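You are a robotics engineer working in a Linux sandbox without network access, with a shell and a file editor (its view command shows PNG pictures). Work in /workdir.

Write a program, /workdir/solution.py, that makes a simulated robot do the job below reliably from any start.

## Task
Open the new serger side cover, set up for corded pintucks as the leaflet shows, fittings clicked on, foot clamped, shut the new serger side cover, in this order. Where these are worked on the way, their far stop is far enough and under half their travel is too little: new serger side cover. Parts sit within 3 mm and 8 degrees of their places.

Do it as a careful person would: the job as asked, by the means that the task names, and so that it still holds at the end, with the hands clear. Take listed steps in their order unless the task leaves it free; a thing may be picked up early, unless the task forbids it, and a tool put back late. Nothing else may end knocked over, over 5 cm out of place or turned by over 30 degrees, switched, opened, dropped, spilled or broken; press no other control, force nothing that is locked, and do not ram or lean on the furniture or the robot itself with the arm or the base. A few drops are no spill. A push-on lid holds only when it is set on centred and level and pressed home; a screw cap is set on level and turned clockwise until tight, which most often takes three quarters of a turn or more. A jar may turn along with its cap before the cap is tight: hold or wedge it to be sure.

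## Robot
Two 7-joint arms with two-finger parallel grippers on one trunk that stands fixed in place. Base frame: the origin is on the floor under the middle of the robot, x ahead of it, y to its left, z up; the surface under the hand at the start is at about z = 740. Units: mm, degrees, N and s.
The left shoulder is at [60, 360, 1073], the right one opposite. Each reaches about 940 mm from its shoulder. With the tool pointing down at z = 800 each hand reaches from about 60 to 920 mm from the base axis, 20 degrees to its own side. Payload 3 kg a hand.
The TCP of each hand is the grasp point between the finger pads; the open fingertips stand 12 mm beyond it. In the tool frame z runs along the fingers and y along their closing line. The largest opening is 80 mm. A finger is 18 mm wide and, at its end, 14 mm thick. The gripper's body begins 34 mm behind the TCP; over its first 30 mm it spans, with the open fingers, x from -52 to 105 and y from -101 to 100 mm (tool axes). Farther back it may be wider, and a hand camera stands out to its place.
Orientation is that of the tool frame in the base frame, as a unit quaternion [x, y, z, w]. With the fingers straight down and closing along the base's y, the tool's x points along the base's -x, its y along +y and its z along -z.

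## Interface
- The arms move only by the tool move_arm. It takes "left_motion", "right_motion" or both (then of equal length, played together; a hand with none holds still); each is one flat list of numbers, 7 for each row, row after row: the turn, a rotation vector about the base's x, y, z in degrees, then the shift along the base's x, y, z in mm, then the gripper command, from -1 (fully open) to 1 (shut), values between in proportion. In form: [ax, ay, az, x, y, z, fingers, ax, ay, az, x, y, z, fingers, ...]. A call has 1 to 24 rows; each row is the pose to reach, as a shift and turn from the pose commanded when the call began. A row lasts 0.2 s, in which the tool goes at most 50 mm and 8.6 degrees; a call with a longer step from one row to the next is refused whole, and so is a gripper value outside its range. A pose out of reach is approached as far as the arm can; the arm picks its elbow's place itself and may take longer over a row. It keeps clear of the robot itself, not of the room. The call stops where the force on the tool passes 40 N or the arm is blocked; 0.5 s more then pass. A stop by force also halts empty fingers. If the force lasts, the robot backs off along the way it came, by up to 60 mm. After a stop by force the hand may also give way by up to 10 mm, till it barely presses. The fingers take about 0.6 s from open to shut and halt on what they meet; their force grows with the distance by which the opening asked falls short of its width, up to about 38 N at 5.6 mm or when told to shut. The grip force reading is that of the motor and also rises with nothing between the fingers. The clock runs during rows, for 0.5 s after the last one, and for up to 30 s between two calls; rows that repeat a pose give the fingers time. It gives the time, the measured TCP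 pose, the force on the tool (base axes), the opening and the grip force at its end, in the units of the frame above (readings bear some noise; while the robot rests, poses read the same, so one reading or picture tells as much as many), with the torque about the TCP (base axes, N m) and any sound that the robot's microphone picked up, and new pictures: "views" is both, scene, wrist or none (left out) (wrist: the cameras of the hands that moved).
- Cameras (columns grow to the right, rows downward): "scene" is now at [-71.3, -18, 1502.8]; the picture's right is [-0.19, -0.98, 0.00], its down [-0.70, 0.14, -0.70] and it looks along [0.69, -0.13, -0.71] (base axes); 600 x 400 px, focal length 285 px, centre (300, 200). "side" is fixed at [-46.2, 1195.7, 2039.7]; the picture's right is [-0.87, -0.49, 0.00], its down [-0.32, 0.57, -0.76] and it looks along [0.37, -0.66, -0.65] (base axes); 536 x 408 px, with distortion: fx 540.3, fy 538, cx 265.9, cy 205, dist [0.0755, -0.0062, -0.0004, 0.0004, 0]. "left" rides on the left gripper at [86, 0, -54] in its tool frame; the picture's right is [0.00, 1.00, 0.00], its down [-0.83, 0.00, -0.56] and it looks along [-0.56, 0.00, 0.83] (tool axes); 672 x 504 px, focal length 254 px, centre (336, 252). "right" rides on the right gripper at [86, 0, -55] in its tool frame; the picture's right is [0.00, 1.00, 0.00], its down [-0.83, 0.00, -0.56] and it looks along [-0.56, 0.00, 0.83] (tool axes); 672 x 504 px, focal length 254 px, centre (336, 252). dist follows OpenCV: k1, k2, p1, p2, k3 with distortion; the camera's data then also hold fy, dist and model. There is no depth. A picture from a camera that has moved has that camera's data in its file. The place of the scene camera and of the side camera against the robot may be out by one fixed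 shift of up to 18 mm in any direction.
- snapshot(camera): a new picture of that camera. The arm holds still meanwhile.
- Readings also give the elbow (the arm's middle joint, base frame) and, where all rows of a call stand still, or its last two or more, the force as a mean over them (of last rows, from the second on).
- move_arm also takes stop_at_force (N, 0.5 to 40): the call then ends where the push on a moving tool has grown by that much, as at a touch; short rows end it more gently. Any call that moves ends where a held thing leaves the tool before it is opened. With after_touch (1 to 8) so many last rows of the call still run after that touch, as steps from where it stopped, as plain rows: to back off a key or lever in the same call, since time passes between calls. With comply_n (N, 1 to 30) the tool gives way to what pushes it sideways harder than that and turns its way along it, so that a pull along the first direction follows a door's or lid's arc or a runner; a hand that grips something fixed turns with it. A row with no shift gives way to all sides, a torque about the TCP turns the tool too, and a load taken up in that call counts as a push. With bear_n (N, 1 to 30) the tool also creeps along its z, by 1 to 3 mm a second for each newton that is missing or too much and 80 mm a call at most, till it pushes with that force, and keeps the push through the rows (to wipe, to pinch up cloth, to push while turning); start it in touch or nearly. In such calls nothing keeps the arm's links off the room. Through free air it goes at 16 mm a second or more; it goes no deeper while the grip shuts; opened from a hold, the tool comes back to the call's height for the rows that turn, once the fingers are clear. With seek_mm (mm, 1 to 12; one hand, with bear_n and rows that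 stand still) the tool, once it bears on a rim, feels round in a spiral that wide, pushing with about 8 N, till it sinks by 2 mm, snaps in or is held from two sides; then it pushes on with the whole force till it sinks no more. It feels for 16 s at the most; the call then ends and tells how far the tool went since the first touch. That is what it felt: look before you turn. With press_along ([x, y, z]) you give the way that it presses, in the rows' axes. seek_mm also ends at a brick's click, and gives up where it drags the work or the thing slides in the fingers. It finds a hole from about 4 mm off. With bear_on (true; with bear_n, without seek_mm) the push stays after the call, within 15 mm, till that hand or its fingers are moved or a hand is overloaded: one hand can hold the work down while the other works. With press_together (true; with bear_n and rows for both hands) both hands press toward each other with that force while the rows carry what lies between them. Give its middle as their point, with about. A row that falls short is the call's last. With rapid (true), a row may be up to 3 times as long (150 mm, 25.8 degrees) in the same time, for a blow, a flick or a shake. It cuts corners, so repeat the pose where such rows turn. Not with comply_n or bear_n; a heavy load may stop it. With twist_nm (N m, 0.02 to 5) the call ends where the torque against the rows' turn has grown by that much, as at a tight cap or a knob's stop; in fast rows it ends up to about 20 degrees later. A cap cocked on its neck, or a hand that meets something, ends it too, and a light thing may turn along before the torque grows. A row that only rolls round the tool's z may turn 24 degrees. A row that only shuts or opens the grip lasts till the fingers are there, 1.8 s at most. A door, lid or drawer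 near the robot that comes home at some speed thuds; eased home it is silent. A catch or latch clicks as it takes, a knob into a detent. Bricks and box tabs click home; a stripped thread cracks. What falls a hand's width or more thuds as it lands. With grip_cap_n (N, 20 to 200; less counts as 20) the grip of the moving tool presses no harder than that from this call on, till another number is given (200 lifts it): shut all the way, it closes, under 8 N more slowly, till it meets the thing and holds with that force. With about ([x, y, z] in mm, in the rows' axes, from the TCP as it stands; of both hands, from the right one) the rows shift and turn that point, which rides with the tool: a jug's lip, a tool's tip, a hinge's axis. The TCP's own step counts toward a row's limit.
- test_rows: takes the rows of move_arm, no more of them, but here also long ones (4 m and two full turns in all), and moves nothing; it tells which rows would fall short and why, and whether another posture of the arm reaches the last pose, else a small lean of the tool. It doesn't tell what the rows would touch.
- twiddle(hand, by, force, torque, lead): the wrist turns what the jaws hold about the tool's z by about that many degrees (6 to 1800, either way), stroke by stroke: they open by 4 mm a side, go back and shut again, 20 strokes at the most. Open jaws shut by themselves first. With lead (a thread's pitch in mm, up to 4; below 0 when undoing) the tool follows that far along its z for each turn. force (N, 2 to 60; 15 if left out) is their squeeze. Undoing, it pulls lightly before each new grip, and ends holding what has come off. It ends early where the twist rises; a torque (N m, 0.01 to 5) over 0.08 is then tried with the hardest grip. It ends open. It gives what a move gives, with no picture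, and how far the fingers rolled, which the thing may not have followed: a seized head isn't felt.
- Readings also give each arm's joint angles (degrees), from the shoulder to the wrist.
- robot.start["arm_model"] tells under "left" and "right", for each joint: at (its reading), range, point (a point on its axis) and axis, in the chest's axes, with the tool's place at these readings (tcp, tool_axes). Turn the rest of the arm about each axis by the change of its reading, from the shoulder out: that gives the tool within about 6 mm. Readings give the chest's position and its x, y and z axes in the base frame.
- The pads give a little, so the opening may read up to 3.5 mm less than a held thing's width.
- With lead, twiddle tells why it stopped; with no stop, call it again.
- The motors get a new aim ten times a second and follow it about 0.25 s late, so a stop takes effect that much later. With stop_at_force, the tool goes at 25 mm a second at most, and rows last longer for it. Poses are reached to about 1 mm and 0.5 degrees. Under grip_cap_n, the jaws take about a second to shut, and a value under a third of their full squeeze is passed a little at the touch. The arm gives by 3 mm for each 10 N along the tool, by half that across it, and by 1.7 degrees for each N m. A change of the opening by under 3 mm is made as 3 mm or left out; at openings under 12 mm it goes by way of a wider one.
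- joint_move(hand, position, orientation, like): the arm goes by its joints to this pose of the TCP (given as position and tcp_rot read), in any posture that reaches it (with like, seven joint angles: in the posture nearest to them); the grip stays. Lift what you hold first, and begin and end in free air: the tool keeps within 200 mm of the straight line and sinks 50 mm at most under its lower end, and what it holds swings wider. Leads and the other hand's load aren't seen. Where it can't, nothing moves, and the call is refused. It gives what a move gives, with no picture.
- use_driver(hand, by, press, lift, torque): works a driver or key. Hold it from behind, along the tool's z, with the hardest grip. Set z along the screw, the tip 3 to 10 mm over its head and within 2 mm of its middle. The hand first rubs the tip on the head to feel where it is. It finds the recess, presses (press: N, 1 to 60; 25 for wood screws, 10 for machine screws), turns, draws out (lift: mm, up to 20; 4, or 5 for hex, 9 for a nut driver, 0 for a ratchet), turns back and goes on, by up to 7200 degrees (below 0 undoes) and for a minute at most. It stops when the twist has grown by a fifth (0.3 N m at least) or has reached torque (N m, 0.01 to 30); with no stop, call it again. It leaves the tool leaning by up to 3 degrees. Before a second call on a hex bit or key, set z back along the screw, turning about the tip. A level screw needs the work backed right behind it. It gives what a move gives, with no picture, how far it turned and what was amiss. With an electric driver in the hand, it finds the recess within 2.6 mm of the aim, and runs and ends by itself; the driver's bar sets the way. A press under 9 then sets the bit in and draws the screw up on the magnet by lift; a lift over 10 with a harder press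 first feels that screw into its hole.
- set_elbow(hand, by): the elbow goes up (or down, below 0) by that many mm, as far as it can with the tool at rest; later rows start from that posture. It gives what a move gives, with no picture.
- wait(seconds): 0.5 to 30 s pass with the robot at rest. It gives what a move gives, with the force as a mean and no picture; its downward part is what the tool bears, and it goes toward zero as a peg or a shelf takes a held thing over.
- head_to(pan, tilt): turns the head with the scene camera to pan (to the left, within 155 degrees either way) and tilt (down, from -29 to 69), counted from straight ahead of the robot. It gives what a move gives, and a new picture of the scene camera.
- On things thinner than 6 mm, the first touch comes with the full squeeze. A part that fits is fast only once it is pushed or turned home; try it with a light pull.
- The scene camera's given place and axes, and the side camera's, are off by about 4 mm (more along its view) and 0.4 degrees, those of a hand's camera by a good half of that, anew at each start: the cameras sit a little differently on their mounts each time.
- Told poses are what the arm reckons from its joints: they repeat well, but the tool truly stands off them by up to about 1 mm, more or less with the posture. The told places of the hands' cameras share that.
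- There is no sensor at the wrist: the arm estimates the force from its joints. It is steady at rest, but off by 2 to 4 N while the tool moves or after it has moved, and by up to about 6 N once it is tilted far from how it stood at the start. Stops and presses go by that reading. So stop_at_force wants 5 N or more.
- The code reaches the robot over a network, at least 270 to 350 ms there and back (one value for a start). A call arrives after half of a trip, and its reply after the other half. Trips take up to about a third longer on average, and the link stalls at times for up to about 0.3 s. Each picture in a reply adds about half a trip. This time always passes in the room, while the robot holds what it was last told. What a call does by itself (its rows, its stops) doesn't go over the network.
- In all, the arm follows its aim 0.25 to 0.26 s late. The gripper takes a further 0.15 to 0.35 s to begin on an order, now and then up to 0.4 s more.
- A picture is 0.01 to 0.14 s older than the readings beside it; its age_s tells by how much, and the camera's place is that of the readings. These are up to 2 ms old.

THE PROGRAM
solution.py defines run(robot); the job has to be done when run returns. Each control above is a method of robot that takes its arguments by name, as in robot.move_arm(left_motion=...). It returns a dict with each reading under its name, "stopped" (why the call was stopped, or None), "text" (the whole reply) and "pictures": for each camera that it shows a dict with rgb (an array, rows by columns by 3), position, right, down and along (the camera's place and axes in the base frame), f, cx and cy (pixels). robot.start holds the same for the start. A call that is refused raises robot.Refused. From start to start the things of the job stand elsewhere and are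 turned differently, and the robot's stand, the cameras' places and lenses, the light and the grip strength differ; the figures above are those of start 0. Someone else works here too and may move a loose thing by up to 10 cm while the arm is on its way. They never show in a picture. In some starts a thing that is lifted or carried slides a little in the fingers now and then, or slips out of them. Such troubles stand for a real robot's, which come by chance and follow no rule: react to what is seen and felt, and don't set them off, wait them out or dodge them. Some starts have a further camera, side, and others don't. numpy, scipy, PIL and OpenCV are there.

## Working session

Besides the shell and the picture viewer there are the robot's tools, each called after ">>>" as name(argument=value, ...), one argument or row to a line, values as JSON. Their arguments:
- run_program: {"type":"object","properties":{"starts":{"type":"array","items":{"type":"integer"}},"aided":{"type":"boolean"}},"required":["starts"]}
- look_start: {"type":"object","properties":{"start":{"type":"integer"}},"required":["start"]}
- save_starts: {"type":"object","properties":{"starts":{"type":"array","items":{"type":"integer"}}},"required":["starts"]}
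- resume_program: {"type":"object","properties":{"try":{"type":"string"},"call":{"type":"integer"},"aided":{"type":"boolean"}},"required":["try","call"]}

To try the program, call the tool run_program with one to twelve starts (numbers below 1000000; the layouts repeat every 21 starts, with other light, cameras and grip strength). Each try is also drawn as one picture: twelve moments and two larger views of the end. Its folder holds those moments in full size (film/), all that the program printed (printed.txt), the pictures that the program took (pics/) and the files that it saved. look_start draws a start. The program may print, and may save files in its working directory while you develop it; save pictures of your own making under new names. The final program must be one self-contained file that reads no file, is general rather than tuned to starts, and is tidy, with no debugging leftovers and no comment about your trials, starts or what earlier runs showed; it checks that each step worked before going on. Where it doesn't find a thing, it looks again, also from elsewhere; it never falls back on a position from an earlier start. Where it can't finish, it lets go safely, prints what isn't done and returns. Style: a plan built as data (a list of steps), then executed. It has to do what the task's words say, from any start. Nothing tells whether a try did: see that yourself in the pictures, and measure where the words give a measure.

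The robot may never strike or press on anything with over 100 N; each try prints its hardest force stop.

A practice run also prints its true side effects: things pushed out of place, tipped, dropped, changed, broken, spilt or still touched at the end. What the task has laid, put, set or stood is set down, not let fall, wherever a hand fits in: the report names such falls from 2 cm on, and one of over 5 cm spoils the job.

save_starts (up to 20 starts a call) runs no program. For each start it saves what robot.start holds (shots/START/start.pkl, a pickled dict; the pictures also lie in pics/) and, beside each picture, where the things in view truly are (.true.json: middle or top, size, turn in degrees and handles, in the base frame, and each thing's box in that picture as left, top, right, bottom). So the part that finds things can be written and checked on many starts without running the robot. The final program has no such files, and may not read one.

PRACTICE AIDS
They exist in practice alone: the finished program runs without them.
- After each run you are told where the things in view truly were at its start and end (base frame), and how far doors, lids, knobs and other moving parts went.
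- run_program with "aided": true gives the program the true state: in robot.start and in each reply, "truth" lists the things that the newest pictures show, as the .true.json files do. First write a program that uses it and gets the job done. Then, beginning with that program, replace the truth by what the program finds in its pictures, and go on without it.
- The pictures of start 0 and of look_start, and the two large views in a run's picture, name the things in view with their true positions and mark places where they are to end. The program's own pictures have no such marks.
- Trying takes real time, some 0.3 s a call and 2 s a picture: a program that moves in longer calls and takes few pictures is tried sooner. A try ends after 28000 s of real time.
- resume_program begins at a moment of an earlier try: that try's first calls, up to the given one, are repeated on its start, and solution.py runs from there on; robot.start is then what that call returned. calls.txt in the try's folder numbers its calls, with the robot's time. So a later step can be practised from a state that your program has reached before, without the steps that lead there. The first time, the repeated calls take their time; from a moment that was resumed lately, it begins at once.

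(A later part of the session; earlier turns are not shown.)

```bash
cd /workdir && ls && wc -l src/*.py && cat src/a_math.py src/b_body.py src/c_scene.py
```

```text
__pycache__
ba.py
built.py
cal0_left.npy
cal0_right.npy
dev.py
e1.py
e2.py
e3.py
e4.py
exp
geo.py
lay.py
mk.sh
mont.py
ortho.py
pics
runinfo.sh
runs
shots
solution.py
src
start0
t2.py
t_bar.py
t_bench.py
t_cache.py
t_cal.py
t_close.py
t_col.py
t_dbg.py
t_fin.py
t_fit.py
t_lay.py
t_mach.py
t_place.py
t_shape.py
t_stand.py
t_var.py
v
xlib.py
  130 src/a_math.py
  104 src/b_body.py
   97 src/c_scene.py
  161 src/d_hand.py
   88 src/e_eye.py
  153 src/f_fit.py
   62 src/f_mount.py
   93 src/g_parts.py
  134 src/h_bench.py
 1022 total
"""Sets a serger up for corded pintucks with two arms.

Lengths are in mm, angles in degrees, forces in N. Places on the serger are given in its own
frame (u to its back, v to its left, z up from the floor), whose origin is on the side cover's hinge.
"""
import copy
import itertools
import math

import cv2
import numpy as np
from scipy import ndimage
from scipy.optimize import least_squares
from scipy.spatial import cKDTree
from scipy.spatial.transform import Rotation

X, Y, Z = np.eye(3)
TABLE = 740.0


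class Trouble(Exception):
    """A step did not do what it should."""


# ---------------------------------------------------------------- geometry

def vec(*values):
    return np.array(values, float)


def unit(v):
    v = np.asarray(v, float)
    return v / np.linalg.norm(v, axis=-1, keepdims=True)


def turn(axis, degrees):
    """The rotation matrix about a unit axis."""
    a = math.radians(degrees)
    k = np.array([[0, -axis[2], axis[1]], [axis[2], 0, -axis[0]], [-axis[1], axis[0], 0]])
    return np.eye(3) + math.sin(a) * k + (1 - math.cos(a)) * k @ k


def rotation_vector(matrix):
    """Axis times angle, in degrees."""
    return np.degrees(cv2.Rodrigues(np.ascontiguousarray(matrix))[0].ravel())


def from_vector(degrees):
    return cv2.Rodrigues(np.radians(np.asarray(degrees, float)))[0]


def heading(v):
    return math.degrees(math.atan2(v[1], v[0]))


def wrapped(degrees):
    return (degrees + 180.0) % 360.0 - 180.0


def corners(low, high):
    return np.array(list(itertools.product(*zip(low, high))), float)


def rings(*profile, count=28):
    """The corners of a round piece, from (radius, height) pairs."""
    around = np.arange(count) * 2 * math.pi / count
    return np.array([(r * math.cos(a), r * math.sin(a), z) for r, z in profile for a in around])


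def grid(low, high, spacing):
    x, y = np.meshgrid(*[np.arange(a, b + spacing / 2, spacing) for a, b in zip(low[:2], high[:2])], indexing="ij")
    return np.stack([x, y, 0 * x], -1)


class Pose:
    """A place and an orientation; also the frame that they span."""

    def __init__(self, p, R=np.eye(3)):
        self.p, self.R = np.array(p, float), np.array(R, float)

    def __matmul__(self, other):
        return Pose(self.at(other.p), self.R @ other.R)

    def at(self, points):
        return np.asarray(points, float) @ self.R.T + self.p

    def local(self, points):
        return (np.asarray(points, float) - self.p) @ self.R

    def inverse(self):
        return Pose(-self.p @ self.R, self.R.T)

    def shifted(self, by):
        return Pose(self.p + by, self.R)

    def backed(self, by):
        return self.shifted(-by * self.R[:, 2])

    @property
    def yaw(self):
        return heading(self.R[:, 0])


def level(x, y, z, yaw=0.0):
    return Pose((x, y, z), turn(Z, yaw))


def pointing(azimuth, tilt):
    """Tool axes with a level closing line, the fingers tilted from straight down toward the azimuth.

    The camera is under the fingers when the tilt is positive, and over them when it is negative.
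    """
    return turn(Z, azimuth) @ turn(Y, 180.0 - tilt)


def placed(R, point, tip):
    """The tool pose that brings a spot of the tool to a point."""
    return Pose(point - R @ vec(*tip), R)


def tilt_of(R):
    return math.degrees(math.atan2(-R[2, 0], -R[2, 2]))


def between(a, b, step=45.0, swing=8.0):
    """Poses along the straight way from a to b, without a."""
    w = rotation_vector(b.R @ a.R.T)
    n = max(1, math.ceil(np.linalg.norm(b.p - a.p) / step), math.ceil(np.linalg.norm(w) / swing))
    return [Pose(a.p + (b.p - a.p) * k / n, from_vector(w * k / n) @ a.R) for k in range(1, n + 1)]


# ---------------------------------------------------------------- the robot's body

def ball_box(low, high, radius, spacing):
    """Balls (x, y, z, radius) that line a box from inside."""
    axes = [np.linspace(a + radius, b - radius, math.ceil((b - a - 2 * radius) / spacing) + 1)
            for a, b in zip(low, high)]
    grid = np.stack(np.meshgrid(*axes, indexing="ij"), -1).reshape(-1, 3)
    outer = ((grid == grid.min(0)) | (grid == grid.max(0))).any(1)
    return np.c_[grid[outer], np.full(outer.sum(), radius)]


def ball_line(a, b, radius, count):
    return np.c_[np.linspace(a, b, count), np.broadcast_to(radius, count)]


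PALM = np.vstack([
    ball_box((-20, -102, -102), (20, 101, -34), 9, 13),
    ball_line((0, 0, -70), (0, 0, -100), (24, 30, 33), 3),
    ball_box((-53, -17, -82), (-28, 17, -43), 5, 9),
    ball_line((28, 0, -95), (84, 0, -70), 7, 7),
    ball_box((74, -14, -83), (111, 14, -47), 8, 11),
    ball_line((0, 0, -148), (0, 0, -240), 46, 5),
    [(34 * math.cos(a), 34 * math.sin(a), -118, 11) for a in np.arange(16) * math.pi / 8],
    ball_line((0, 45, -128), (0, 70, -128), 24, 2),
    ball_line((0, -45, -114), (0, -92, -114), 10, 4)])
FINGER = np.vstack([
    ball_box((-9, 0, -6), (9, 14, 12), 2.5, 6.5),
    ball_line((-5, 14, -10), (-5, 21, -28), 5.5, 3),
    ball_line((5, 14, -10), (5, 21, -28), 5.5, 3)])
HAND_CAMERA = Pose((86, 0, -54), np.array([[0, 1, 0], [-0.827, 0, -0.5622], [-0.5622, 0, 0.827]]).T)


def finger_balls(gap):
    one = FINGER + (0, gap / 2, 0, 0)
    return np.vstack([one, one * (1, -1, 1, 1)])


def carried(balls, pose):
    return np.c_[pose.at(balls[:, :3]), balls[:, 3]]


class Chain:
    """Kinematics of one arm."""

    def __init__(self, model, chest):
        self.zero = np.array(model["at"], float)
        self.low, self.high = np.array(model["range"], float).T
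        self.points = chest.at(model["point"])
        self.axes = unit(np.array(model["axis"], float) @ chest.R.T)
        axes = Rotation.from_matrix(np.array(model["tool_axes"], float).T).as_matrix()
        self.tool = chest @ Pose(model["tcp"], axes)
        self.handed = -np.sign(model["point"][0][1])

    def forward(self, joints):
        """The tool's pose, and a point on each joint's axis with that axis."""
        R, t = np.eye(3), np.zeros(3)
        points, axes = np.empty((7, 3)), np.empty((7, 3))
        for i in range(7):
            points[i], axes[i] = R @ self.points[i] + t, R @ self.axes[i]
            R = R @ turn(self.axes[i], joints[i] - self.zero[i])
            t = points[i] - R @ self.points[i]
        return Pose(t, R) @ self.tool, points, axes

    def solve(self, pose, joints, rounds=12, margin=3.0):
        """The joint angles nearest to the given ones that reach the pose, or None."""
        q = np.array(joints, float)
        low, high = np.minimum(self.low + margin, q), np.maximum(self.high - margin, q)
        for _ in range(rounds):
            tool, points, axes = self.forward(q)
            error = np.r_[(pose.p - tool.p) / 400, np.radians(rotation_vector(pose.R @ tool.R.T))]
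            if np.abs(error).max() < 0.002:
                return q
            jacobian = np.vstack([np.cross(axes, tool.p - points).T / 400, axes.T])
            for _ in range(2):
                step = np.degrees(jacobian.T @ np.linalg.solve(jacobian @ jacobian.T + 4e-4 * np.eye(6), error))
                stuck = ((q <= low) & (step < 0)) | ((q >= high) & (step > 0))
                if not stuck.any():
                    break
                jacobian[:, stuck] = 0
            q = np.clip(q + step * min(1.0, 25 / max(np.abs(step).max(), 1e-9)), low, high)
        return None

    def follow(self, poses, joints):
        """The joint angles along a row of poses, or None if one is out of reach."""
        postures = []
        for pose in poses:
            joints = self.solve(pose, joints)
            if joints is None:
                return None
            postures.append(joints)
        return postures

    def balls(self, joints):
        """Balls that hold the elbow, the forearm and the wrist. The forearm is cranked inward."""
        _, points, axes = self.forward(joints)
        elbow, wrist, inward = points[3], points[5], axes[5] * self.handed
        back = axes[4] * np.sign(axes[4] @ (elbow - wrist))
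        return np.vstack([
            ball_line(wrist, wrist + 78 * inward, 54, 3),
            ball_line(wrist + 80 * inward + 50 * back, wrist + 50 * inward + 190 * back, 48, 4),
            ball_line(wrist + 230 * back, wrist + 330 * back, 62, 3),
            ball_line(elbow - 50 * axes[3], elbow + 50 * axes[3], 66, 2)])


# ---------------------------------------------------------------- things in the way

def joined(a, b):
    """The signed distance to a corner, from the signed distances to its two faces."""
    return np.hypot(np.maximum(a, 0), np.maximum(b, 0)) + np.minimum(np.maximum(a, b), 0)


class Solid:
    """Something that fills part of the box of the given half sizes round its frame's origin."""

    def __init__(self, frame, half):
        self.frame, self.half = frame, vec(*half)
        reach = np.abs(frame.R) @ self.half
        self.low, self.high = frame.p - reach, frame.p + reach

    def moved(self, pose):
        other = copy.copy(self)
        Solid.__init__(other, pose @ self.frame, self.half)
        return other

    def corners(self):
        return self.frame.at(corners(-self.half, self.half))


class Block(Solid):
    """A box between two corners, its edges along y rounded."""

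    def __init__(self, low, high, rounding=0.0):
        super().__init__(Pose((vec(*low) + high) / 2), (vec(*high) - low) / 2)
        self.rounding = rounding

    def distance(self, points):
        d = np.abs(self.frame.local(points)) - self.half
        return joined(joined(d[..., 0] + self.rounding, d[..., 2] + self.rounding) - self.rounding, d[..., 1])

    def balls(self):
        return carried(ball_box(-self.half, self.half, min(*self.half, 4), 10), self.frame)


class Post(Solid):
    """A cylinder or cone on its foot."""

    def __init__(self, foot, height, radius, top_radius=None):
        self.radii = radius, top_radius or radius
        super().__init__(Pose(vec(*foot) + height / 2 * Z), (max(self.radii), max(self.radii), height / 2))

    def radius(self, z):
        return np.interp(z, (-self.half[2], self.half[2]), self.radii)

    def distance(self, points):
        x, y, z = np.moveaxis(self.frame.local(points), -1, 0)
        return joined(np.hypot(x, y) - self.radius(z), np.abs(z) - self.half[2])

    def balls(self):
        size = min(*self.half, 3)
        heights = np.linspace(size - self.half[2], self.half[2] - size, math.ceil((self.half[2] - size) / 6) + 1)
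        points = rings(*[(self.radius(z) - size, z) for z in heights], count=1 if self.half[0] <= size else 14)
        return np.c_[self.frame.at(points), np.full(len(points), size)]


class Relief:
    """Things of no known shape, given as heights over a grid on the table."""

    def __init__(self, cells, heights):
        self.spacing = cells[1, 0, 0] - cells[0, 0, 0]
        self.low, self.high = cells[0, 0] + TABLE * Z, cells[-1, -1] + max(heights.max(), TABLE) * Z
        levels = np.arange(TABLE, self.high[2] + 80, self.spacing)
        self.field = ndimage.distance_transform_edt(levels > heights[..., None], self.spacing) - self.spacing / 2

    def distance(self, points):
        return ndimage.map_coordinates(self.field, (points - self.low).T / self.spacing, order=1, mode="nearest")


class Balls:
    """A body made of balls."""

    def __init__(self, balls):
        self.balls = balls
        self.low, self.high = (balls[:, :3] - balls[:, 3:]).min(0), (balls[:, :3] + balls[:, 3:]).max(0)

    def distance(self, points):
        return (np.linalg.norm(points[:, None] - self.balls[:, :3], axis=-1) - self.balls[:, 3]).min(1)


def clearance(solids, balls, enough=40.0):
    """The least distance from balls (one set, or a stack of sets) to the solids."""
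    balls = np.asarray(balls)
    flat = balls.reshape(-1, 4)
    least = np.full(len(flat), enough)
    low, high = flat[:, :3] - flat[:, 3:] - enough, flat[:, :3] + flat[:, 3:] + enough
    lowest, highest = low.min(0), high.max(0)
    for solid in solids:
        if (solid.low < highest).all() and (solid.high > lowest).all():
            near = np.flatnonzero(((low < solid.high) & (high > solid.low)).all(1))
            least[near] = np.minimum(least[near], solid.distance(flat[near, :3]) - flat[near, 3])
    return least.reshape(balls.shape[:-1]).min(-1)
```

```bash
cd /workdir && cat src/d_hand.py src/e_eye.py
```

```text
# ---------------------------------------------------------------- moving

OPEN = 80.0
NO_LOAD = np.empty((0, 4))


class Hand:
    """One arm with its gripper and its camera."""

    def __init__(self, rig, side):
        start = rig.robot.start
        self.rig, self.side = rig, side
        chest = Pose(start["chest position"], np.array(start["chest axes"], float).T)
        self.chain = Chain(start["arm_model"][side], chest)
        self.middle = 70.0 * self.chain.handed
        self.opening, self.load = OPEN, NO_LOAD
        self.correction = Pose((0, 0, 0))
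        self.read(start)
        self.aim = self.pose

    def read(self, reply):
        def reading(name):
            return np.array(reply[f"{self.side}_{name}"], float)
        self.pose = Pose(reading("position"), Rotation.from_quat(reading("tcp_rot")).as_matrix())
        self.joints, self.force = reading("joint angles"), reading("contact_force")
        self.gap = float(reading("finger_gap"))

    def azimuth(self, R):
        """The azimuth of tool axes, counted within the wrist's own range of roll."""
        return self.middle + wrapped(heading(R[:, 1]) - 90.0 - self.middle)

    def sweep(self, start, way, step=45.0, swing=8.0):
        """Poses along straight ways; the closing line stays level and the roll in its range."""
        poses = [start]
        for goal in way:
            a = poses[-1]
            ends = np.array([(self.azimuth(p.R), tilt_of(p.R)) for p in (a, goal)])
            n = math.ceil(max(np.linalg.norm(ends[1] - ends[0]) / swing, np.linalg.norm(goal.p - a.p) / step))
            for k in range(1, n):
                angles = ends[0] + (ends[1] - ends[0]) * k / n
                poses += between(poses[-1], Pose(a.p + (goal.p - a.p) * k / n, pointing(*angles)), 49, 8.4)
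            poses += between(poses[-1], goal, 49, 8.4)
        return poses[1:]

    def balls(self, gap=None, load=None):
        """The hand and what it holds, in the tool's frame."""
        gap = max(self.gap, self.opening) if gap is None else gap
        return np.vstack([PALM, finger_balls(gap), self.load if load is None else load])

    def bulk(self):
        """The whole arm as something for the other one to keep away from."""
        hand = np.vstack([ball_line((0, -70, -55), (0, 70, -55), 62, 3), [(0, 0, -15, 55), (80, 0, -65, 48)],
                          ball_line((0, 0, -130), (0, 0, -230), 75, 3)])
        return Balls(np.vstack([carried(hand, self.pose), self.chain.balls(self.joints) + (0, 0, 0, 20)]))

    def room(self, solids, poses, joints=None, gap=None, load=None, least=-np.inf):
        """The clearance at each of a row of poses and the postures there; None if they can't be taken."""
        own = self.balls(gap, load)
        room = clearance(solids, [carried(own, pose) for pose in poses])
        if (room < least).any():
            return None
        postures = self.chain.follow(poses, self.joints if joints is None else joints)
        if postures is None:
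            return None
        room = np.minimum(room, clearance(solids, [self.chain.balls(q) for q in postures]) - 4)
        return (room, postures) if (room >= least).all() else None

    def play(self, poses, **options):
        """Goes through the poses, a row each. False if the arm was stopped on the way."""
        command = float(np.clip(1 - self.opening / 40, -1, 1))
        views = options.pop("views", None)
        for first in range(0, len(poses), 24):
            part = poses[first:first + 24]
            rows = [float(x) for pose in part
                    for x in (*rotation_vector(pose.R @ self.aim.R.T), *(pose.p - self.aim.p), command)]
            if views and first + 24 >= len(poses):
                options["views"] = views
            self.rig.call("move_arm", **{f"{self.side}_motion": rows}, **options)
            if self.rig.halt:
                return False
            self.aim = part[-1]
        return True

    def go(self, *way, step=45.0, settle=0, **options):
        poses = self.sweep(self.aim, way, step)
        return self.play(poses + poses[-1:] * settle, **options)

    def must_go(self, *way, **options):
        if not self.go(*way, **options):
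            raise Trouble(f"the {self.side} hand was stopped: {self.rig.halt}")

    def grip(self, opening, **options):
        self.opening = opening
        self.play([self.aim] * 2, **options)

    def routes(self, start, goal, hubs):
        """Ways from start to goal, the plainest first."""
        yield [goal]
        floor = min(start.p[2], goal.p[2])
        heights = [h for h in np.arange(880.0, 1330.0, 55.0) if h > floor + 20]

        def lifted(pose, height):
            return pose.shifted(max(height - pose.p[2], 0) * Z)
        for height in heights:
            yield [lifted(start, height), lifted(goal, height), goal]
        for height in heights:
            for hub in hubs:
                place = vec(*hub[:2], height)
                yield [lifted(start, height), Pose(place, start.R), Pose(place, goal.R), lifted(goal, height), goal]
                yield [Pose(place, start.R), Pose(place, goal.R), goal]

    def plan(self, solids, goal, hubs, then=(), start=None, joints=None, gap=None, load=None):
        """The first roomy route to the goal from which the poses after it can be reached."""
        start = start or self.aim
        own = self.balls(gap, load)
        ends = clearance(solids, [carried(own, start), carried(own, goal)])
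        if ends[1] < 2:
            return None
        best = None
        for way in self.routes(start, goal, hubs):
            poses = self.sweep(start, way, 20, 6)
            places = np.array([pose.p for pose in poses])
            wanted = np.minimum(22.0, np.minimum(*(
                end - 2 + 0.12 * np.linalg.norm(places - pose.p, axis=1) for end, pose in zip(ends, (start, goal)))))
            found = self.room(solids, poses, joints, gap, load, np.minimum(wanted, 5.0))
            if found is None:
                continue
            postures = self.chain.follow(then, found[1][-1])
            if postures is None or then and clearance(solids, [self.chain.balls(q) for q in postures]).min() < 4:
                continue
            lack = (wanted - found[0]).max()
            if best is None or lack < best[0]:
                best = lack, way, (postures or found[1])[-1]
            if lack <= 0:
                break
        return best and best[1:]


class Rig:
    """The robot: it keeps both hands' readings, and what was last heard, up to date."""

    def __init__(self, robot):
        self.robot, self.reply, self.sounds, self.halt = robot, robot.start, [], None
        self.left, self.right = Hand(self, "left"), Hand(self, "right")

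    def call(self, control, **arguments):
        try:
            self.reply = getattr(self.robot, control)(**arguments)
        except self.robot.Refused as refusal:
            raise Trouble(f"{control} was refused: {refusal}") from None
        lines = self.reply["text"].splitlines()
        self.sounds += [line for line in lines if line.startswith("heard")]
        self.halt = self.reply["stopped"] or next((line for line in lines if "out of reach" in line), None)
        for hand in (self.left, self.right):
            if f"{hand.side}_position" in self.reply:
                hand.read(self.reply)
            if self.halt:
                hand.aim = hand.pose
        return self.reply



# ---------------------------------------------------------------- seeing

COLOURS = {"red": (0.70, 0.25, 0.26), "orange": (0.52, 0.25, 0.09), "yellow": (0.56, 0.45, 0.11),
           "blue": (0.15, 0.30, 0.43), "purple": (0.17, 0.08, 0.25), "wood": (0.80, 0.63, 0.47)}
DARKEST = {"grey": 0.54, "black": 0.25}


class View:
    """A picture from a hand's camera."""

    def __init__(self, hand, picture):
        axes = np.array([picture[name] for name in ("right", "down", "along")], float).T
        self.hand, self.told = hand, Pose(hand.pose.at(HAND_CAMERA.p), Rotation.from_matrix(axes).as_matrix())
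        self.pose, self.tool, self.gap = self.told @ hand.correction, hand.pose, hand.gap
        self.focal, self.centre = picture["f"], vec(picture["cx"], picture["cy"]) - 0.5
        self.raw = np.asarray(picture["rgb"], np.uint8)
        self.clear = self.uncovered(hand.gap)
        shown = self.raw[self.clear][::7].astype(np.float32)
        sums = shown.sum(1)
        self.white = np.median(shown[sums >= np.percentile(sums, 75)], axis=0)
        self.masks = {}

    def uncovered(self, gap):
        """Where the hand's own fingers and body don't hide the room."""
        mask = np.ones(self.raw.shape[:2], np.uint8)
        pieces = [corners((-20, -40, -40), (21, 40, -33))]
        for side in (1, -1):
            pad = corners((-10, -1, -7), (10, 15, 13))
            shank = np.vstack([corners((-11, 4, -7), (11, 15, -5)), corners((-12, 10, -36), (12, 29, -30))])
            pieces += [(piece + (0, gap / 2, 0)) * (1, side, 1) for piece in (pad, shank)]
        for piece in pieces:
            local = HAND_CAMERA.local(piece)
            pixels = local[:, :2] / local[:, 2:] * self.focal + self.centre
            cv2.fillConvexPoly(mask, cv2.convexHull(pixels.round().astype(np.int32)), 0)
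        mask[int(self.centre[1] + 0.8 * self.focal):] = 0
        return cv2.erode(mask, np.ones((5, 5), np.uint8), borderValue=0) > 0

    def project(self, points):
        """The pixels of points; those behind the camera fall far outside the picture."""
        local = self.pose.local(points)
        depth = local[..., 2:]
        return np.where(depth > 10, local[..., :2] / np.maximum(depth, 10) * self.focal + self.centre, -1e4)

    def rays(self, pixels):
        flat = (np.asarray(pixels, float) - self.centre) / self.focal
        return unit(np.concatenate([flat, np.ones_like(flat[..., :1])], -1) @ self.pose.R.T)

    def at_height(self, pixels, z):
        rays = self.rays(pixels)
        return self.pose.p + rays * (z - self.pose.p[2]) / np.minimum(rays[..., 2:], -1e-3)

    def shows(self, pixels, mask=None):
        """Whether the pixels lie in the uncovered part of the picture, or in a mask."""
        rows, columns = self.clear.shape
        column, row = np.moveaxis(np.clip(pixels + 0.5, 0, (columns - 1, rows - 1)).astype(int), -1, 0)
        return (self.clear if mask is None else mask)[row, column]

    def tinted(self, colour, points):
        """Whether the picture has a colour where these points would be."""
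        if colour not in self.masks:
            self.masks[colour] = looks(self.raw / self.white, colour) & self.clear
        return self.shows(self.project(points), self.masks[colour])

    def colours(self, pixels):
        """The colours at rows of pixels, as shares of white."""
        return cv2.remap(self.raw, np.float32(pixels), None, cv2.INTER_LINEAR) / self.white


def strength(rgb, colour):
    """How much of a colour there is: about 1 on it and 0 beside it, in proportion where they mix."""
    if colour in DARKEST:
        return rgb.mean(-1) * -1.6
    chroma = vec(*COLOURS[colour]) - np.mean(COLOURS[colour])
    return rgb @ (chroma / (chroma @ chroma))


def looks(rgb, colour, leeway=1.0):
    """Which of the colours could be this one, in any light or shade."""
    hsv = cv2.cvtColor(np.float32(rgb).reshape(1, -1, 3), cv2.COLOR_RGB2HSV).reshape(rgb.shape)
    hue, saturation, value = np.moveaxis(hsv, -1, 0)
    if colour in DARKEST:
        return (value < DARKEST[colour] * leeway) & (saturation * value < 0.08 * leeway)
    own_hue, own_saturation, _ = cv2.cvtColor(np.float32([[COLOURS[colour]]]), cv2.COLOR_RGB2HSV)[0, 0]
    spread = 12 if own_hue < 60 or colour == "red" else 30
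    return ((np.abs(wrapped(hue - own_hue)) < spread * leeway) & (saturation * value > 0.05 / leeway) &
            (saturation > 0.5 * own_saturation / leeway ** 2) & (saturation < 1.55 * own_saturation * leeway))
```

```bash
cd /workdir && cat src/f_fit.py src/f_mount.py
```

```text
# ---------------------------------------------------------------- fitting shapes to pictures

def depth_in(polygon, pixels):
    """How far inside a convex outline the pixels lie."""
    along = unit(np.roll(polygon, -1, 0) - polygon)
    return ((pixels[:, None] - polygon) * (along[:, ::-1] * (-1, 1))).sum(-1).min(1)


class Shape:
    """How a thing looks: convex pieces (colour, corners), the upper ones last, and straight edges.

    The colour "any" stands for an outline of either contrast; a piece without a colour only hides others.
    """

    def __init__(self, pieces=(), edges=()):
        self.pieces = [(colour, np.array(points, float)) for colour, points in pieces]
        self.edges = np.array(edges, float).reshape(-1, 2, 3)
        self.tints = {colour: np.vstack([points for own, points in self.pieces if own == colour])
                      for colour, _ in self.pieces if colour not in (None, "any")}
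        self.middle = np.vstack([*self.tints.values()] or [Z]).mean(0) * (1, 1, 0)

    def outline(self, view, pose):
        """For each piece: its colour, points on the outline, and the way out in the picture."""
        hulls = []
        for colour, points in self.pieces:
            pixels = view.project(pose.at(points))
            if pixels.min() < -5e3:
                return
            order = cv2.convexHull(np.float32(pixels), returnPoints=False)[:, 0]
            if len(order) > 2:
                hulls.append((colour, points[order], pixels[order]))
        for k, (colour, points, _) in enumerate(hulls):
            if colour:
                spots, normals = self.along(view, pose, points, np.roll(points, -1, 0))
                pixels, free = view.project(pose.at(spots)), np.ones(len(spots), bool)
                for j, (other, _, polygon) in enumerate(hulls):
                    if j > k or j < k and other == colour:
                        free &= depth_in(polygon, pixels + normals) < -0.3
                yield colour, spots[free], normals[free]
        if len(self.edges):
            yield ("any", *self.along(view, pose, self.edges[:, 0], self.edges[:, 1]))

    @staticmethod
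    def along(view, pose, a, b):
        """Evenly spaced points on the lines from a to b, with the lines' normals in the picture."""
        runs = view.project(pose.at(b)) - view.project(pose.at(a))
        lengths = np.linalg.norm(runs, axis=1)
        lengths[lengths > 2000] = 0
        ends = np.cumsum(lengths)
        count = int(np.clip(ends[-1] / 2, 12, 240)) if ends[-1] > 6 else 0
        at = (np.arange(count) + 0.5) / max(count, 1) * ends[-1]
        line = np.searchsorted(ends, at)
        share = 1 - (ends[line] - at) / lengths[line]
        return a[line] + (b - a)[line] * share[:, None], unit(runs[line])[:, ::-1] * (1, -1)


def edges_near(view, colour, pixels, normals, reach):
    """How far along each normal the edge of a colour lies, and whether there is a clear one."""
    steps = np.arange(-reach - 2, reach + 2.1, 0.5)
    rgb = view.colours(pixels[:, None] + normals[:, None] * steps[:, None])
    if colour == "any":
        amount = rgb.mean(-1)
        drop = np.abs(amount[:, :-4] - amount[:, 4:]) / (amount.mean(1, keepdims=True) + 0.03)
    else:
        amount = strength(rgb, colour)
        drop = amount[:, :-4] - amount[:, 4:]
    steps, each = steps[2:-2], np.arange(len(pixels))
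    best = 2 + np.argmax((np.minimum(drop, 0.3 + 0.3 * drop) * (1 - 0.4 * (steps / reach) ** 2))[:, 2:-2], 1)
    window = np.stack([drop[each, best + k] for k in range(-2, 3)], 1)
    weights = np.maximum(window - 0.6 * window[:, 2:3], 1e-6)
    clear = (window[:, 2] > 0.09) & (window[:, 2] >= 0.95 * window.max(1))
    if colour != "any":
        clear &= looks(rgb[each, best - 1], colour, 1.5)
    return steps[best] + weights @ np.arange(-1, 1.1, 0.5) / weights.sum(1), clear


def fit(views, shape, pose, leeway, axes=np.eye(3), reaches=(6, 3, 2, 1.5)):
    """Moves a shape onto its outline in the views.

    The leeway says how far it may shift along, and turn about, each of the axes. Returns the pose
    and, for each view that should show it, the share of the outline that was found.
    """
    leeway, start, x = vec(*leeway), pose, np.zeros(6)

    def moved(by):
        return Pose(start.p + axes @ (by * leeway)[:3], from_vector(axes @ (by * leeway)[3:]) @ start.R)
    for reach in reaches:
        pose, nudged = moved(x), [moved(x + 1e-3 * e) for e in np.eye(6)]
        slopes, offsets, shares = [np.empty((0, 6))], [np.empty(0)], []
        for view in views:
            found = shown = whole = 0
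            for colour, spots, normals in shape.outline(view, pose):
                pixels = view.project(pose.at(spots))
                seen = view.shows(pixels + 2 * normals) & view.shows(pixels - 2 * normals)
                whole += len(seen)
                if seen.any():
                    spots, normals, pixels = spots[seen], normals[seen], pixels[seen]
                    offset, clear = edges_near(view, colour, pixels, normals, reach)
                    slope = np.stack([((view.project(p.at(spots)) - pixels) * normals).sum(1) for p in nudged], 1)
                    slopes.append(slope[clear] * 1e3)
                    offsets.append(offset[clear])
                    found, shown = found + (clear & (np.abs(offset) < 1.2)).sum(), shown + len(clear)
            if shown > 0.3 * whole:
                shares.append(found / shown)
        slope, offset, step = np.vstack(slopes), np.concatenate(offsets), np.zeros(6)
        for scale in (reach, reach / 2, reach / 4, reach / 4):
            weighted = slope.T / (1 + ((offset - slope @ step) / scale) ** 2)
            step = np.linalg.solve(weighted @ slope + np.eye(6), weighted @ offset - x)
        x = x + step
    return moved(x), shares


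def support(shares):
    """One figure for how well a fit held: other things may hide the shape in half of the views."""
    return float(np.mean(sorted(shares)[len(shares) // 2:])) if shares else 0.0


def likely(views, shape, attitude, places, count):
    """Those of the places where the views best show a shape's colours, and others round them."""
    scores, size = np.zeros(len(places)), 22.0
    for colour, points in shape.tints.items():
        points = attitude.at(points) - attitude.at(shape.middle) * (1, 1, 0)
        middle, radius = points.mean(0), np.ptp(points[:, :2], axis=0).max() / 2
        inner = middle + 0.6 * (points[::len(points) // 6 + 1] - middle)
        outer = rings((1.2 * radius + 4, points[:, 2].min()), count=6) + middle * (1, 1, 0)
        total, weights = np.zeros(len(places)), np.full(len(places), 0.25 * len(views))
        for view in views:
            seen = np.flatnonzero(view.shows(view.project(places + middle)))
            inside, outside = (view.tinted(colour, places[seen, None] + probes).mean(1) for probes in (inner, outer))
            total[seen] += inside - outside
            weights[seen] += 1
        scores, size = scores + total / weights / len(shape.tints), max(size, radius)
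    best = []
    while len(best) < count and scores.max(initial=0) > 0.04:
        best.append(places[np.argmax(scores)])
        scores[np.linalg.norm(places - best[-1], axis=1) < size] = 0
    return best


def search(views, shape, attitudes, places, leeway, count=6):
    """The best fits of a shape, in any of its attitudes, over the places: (support, pose), the best first."""
    found = []
    for place in likely(views, shape, attitudes[0], places, count):
        near = sorted((view for view in views if view.shows(view.project(place + attitudes[0].p))),
                      key=lambda view: np.linalg.norm(view.pose.p - place))[:6]
        poses = [pose.shifted(place - pose.at(shape.middle) * (1, 1, 0)) for pose in attitudes]
        fits = [fit(near, shape, pose, leeway, reaches=(8, 5, 3, 2, 1.5)) for pose in poses]
        score, pose = max(((support(shares), pose) for pose, shares in fits), key=lambda pair: pair[0])
        if all(np.linalg.norm(pose.p - other.p) > 12 for _, other in found):
            found.append((score, pose))
    return sorted(found, key=lambda pair: -pair[0])


# ---------------------------------------------------------------- how the cameras sit on the hands

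PAD_EDGES = np.array([[(9, 1, 8.8), (9, 8, 8.8)], [(9, 9.35, 7), (9, 9.35, -4)],
                      [(7, 9.35, -5.15), (-7, 9.35, -5.15)], [(-9, 1, -5.85), (-9, 8, -5.85)]])


def matches(views):
    """Pixels that show the same spots, for each pair of views that share enough of them."""
    sift, matcher = cv2.SIFT_create(1500, contrastThreshold=0.015, enable_precise_upscale=True), cv2.BFMatcher()
    features, found = [], []
    for view in views:
        spots, codes = sift.detectAndCompute(cv2.cvtColor(view.raw, cv2.COLOR_RGB2GRAY), np.uint8(view.clear))
        if len(spots) > 8:
            features.append((view, np.array([spot.pt for spot in spots]), codes))
    for (a, spots_a, codes_a), (b, spots_b, codes_b) in itertools.combinations(features, 2):
        pairs = np.array([(best.queryIdx, best.trainIdx) for best, second in matcher.knnMatch(codes_a, codes_b, k=2)
                          if best.distance < 0.75 * second.distance], int).reshape(-1, 2)
        here, there = spots_a[pairs[:, 0]], spots_b[pairs[:, 1]]
        near = np.abs(passing(a, here, b, there)) < 4
        if near.sum() >= 6 and np.linalg.norm(a.pose.p - b.pose.p) > 25:
            found.append((a, here[near], b, there[near]))
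    return found


def passing(a, here, b, there):
    """By how many pixels the rays of two views miss each other."""
    base, rays_a, rays_b = b.pose.p - a.pose.p, a.rays(here), b.rays(there)
    spread = np.sum(np.cross(base, rays_a) ** 2 + np.cross(base, rays_b) ** 2, 1)
    return a.focal * np.cross(rays_a, rays_b) @ base / np.sqrt(spread + 1e-9)


def shift_by_fingers(hand, views):
    """Where the camera sits, going by the edges of the open fingers' pads in its views."""
    own = [view for view in views if view.hand is hand]
    still = copy.copy(own[0])
    still.raw, still.clear = np.uint8(np.median([view.raw for view in own], axis=0)), np.ones_like(still.clear)
    still.pose = HAND_CAMERA @ hand.correction
    pad = PAD_EDGES + (0, still.gap / 2, 0)
    seen, shares = fit([still], Shape(edges=np.vstack([pad, pad * (1, -1, 1)])), Pose((0, 0, 0)), (5, 5, 5, 0, 0, 0),
                       reaches=(8, 4, 2, 2))
    return hand.correction.p - seen.p @ HAND_CAMERA.R if support(shares) > 0.6 else None


def calibrate(hands, views):
    """Finds how each camera sits on its hand. Returns the matches that it went by."""
    found, shifts = matches(views), [None] * len(hands)

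    def misses(x):
        for hand, shift, six in zip(hands, shifts, x.reshape(-1, 6)):
            hand.correction = Pose(six[:3] if shift is None else shift, from_vector(six[3:] / 10))
        for view in views:
            view.pose = view.told @ view.hand.correction
        return np.concatenate([x * 0.1] + [passing(*match) for match in found])
    x = np.zeros(6 * len(hands))
    for _ in range(2):
        x = least_squares(misses, x, loss="cauchy", f_scale=0.3).x
        misses(x)
        shifts = [shift_by_fingers(hand, views) for hand in hands]
    misses(x)
    return found
```

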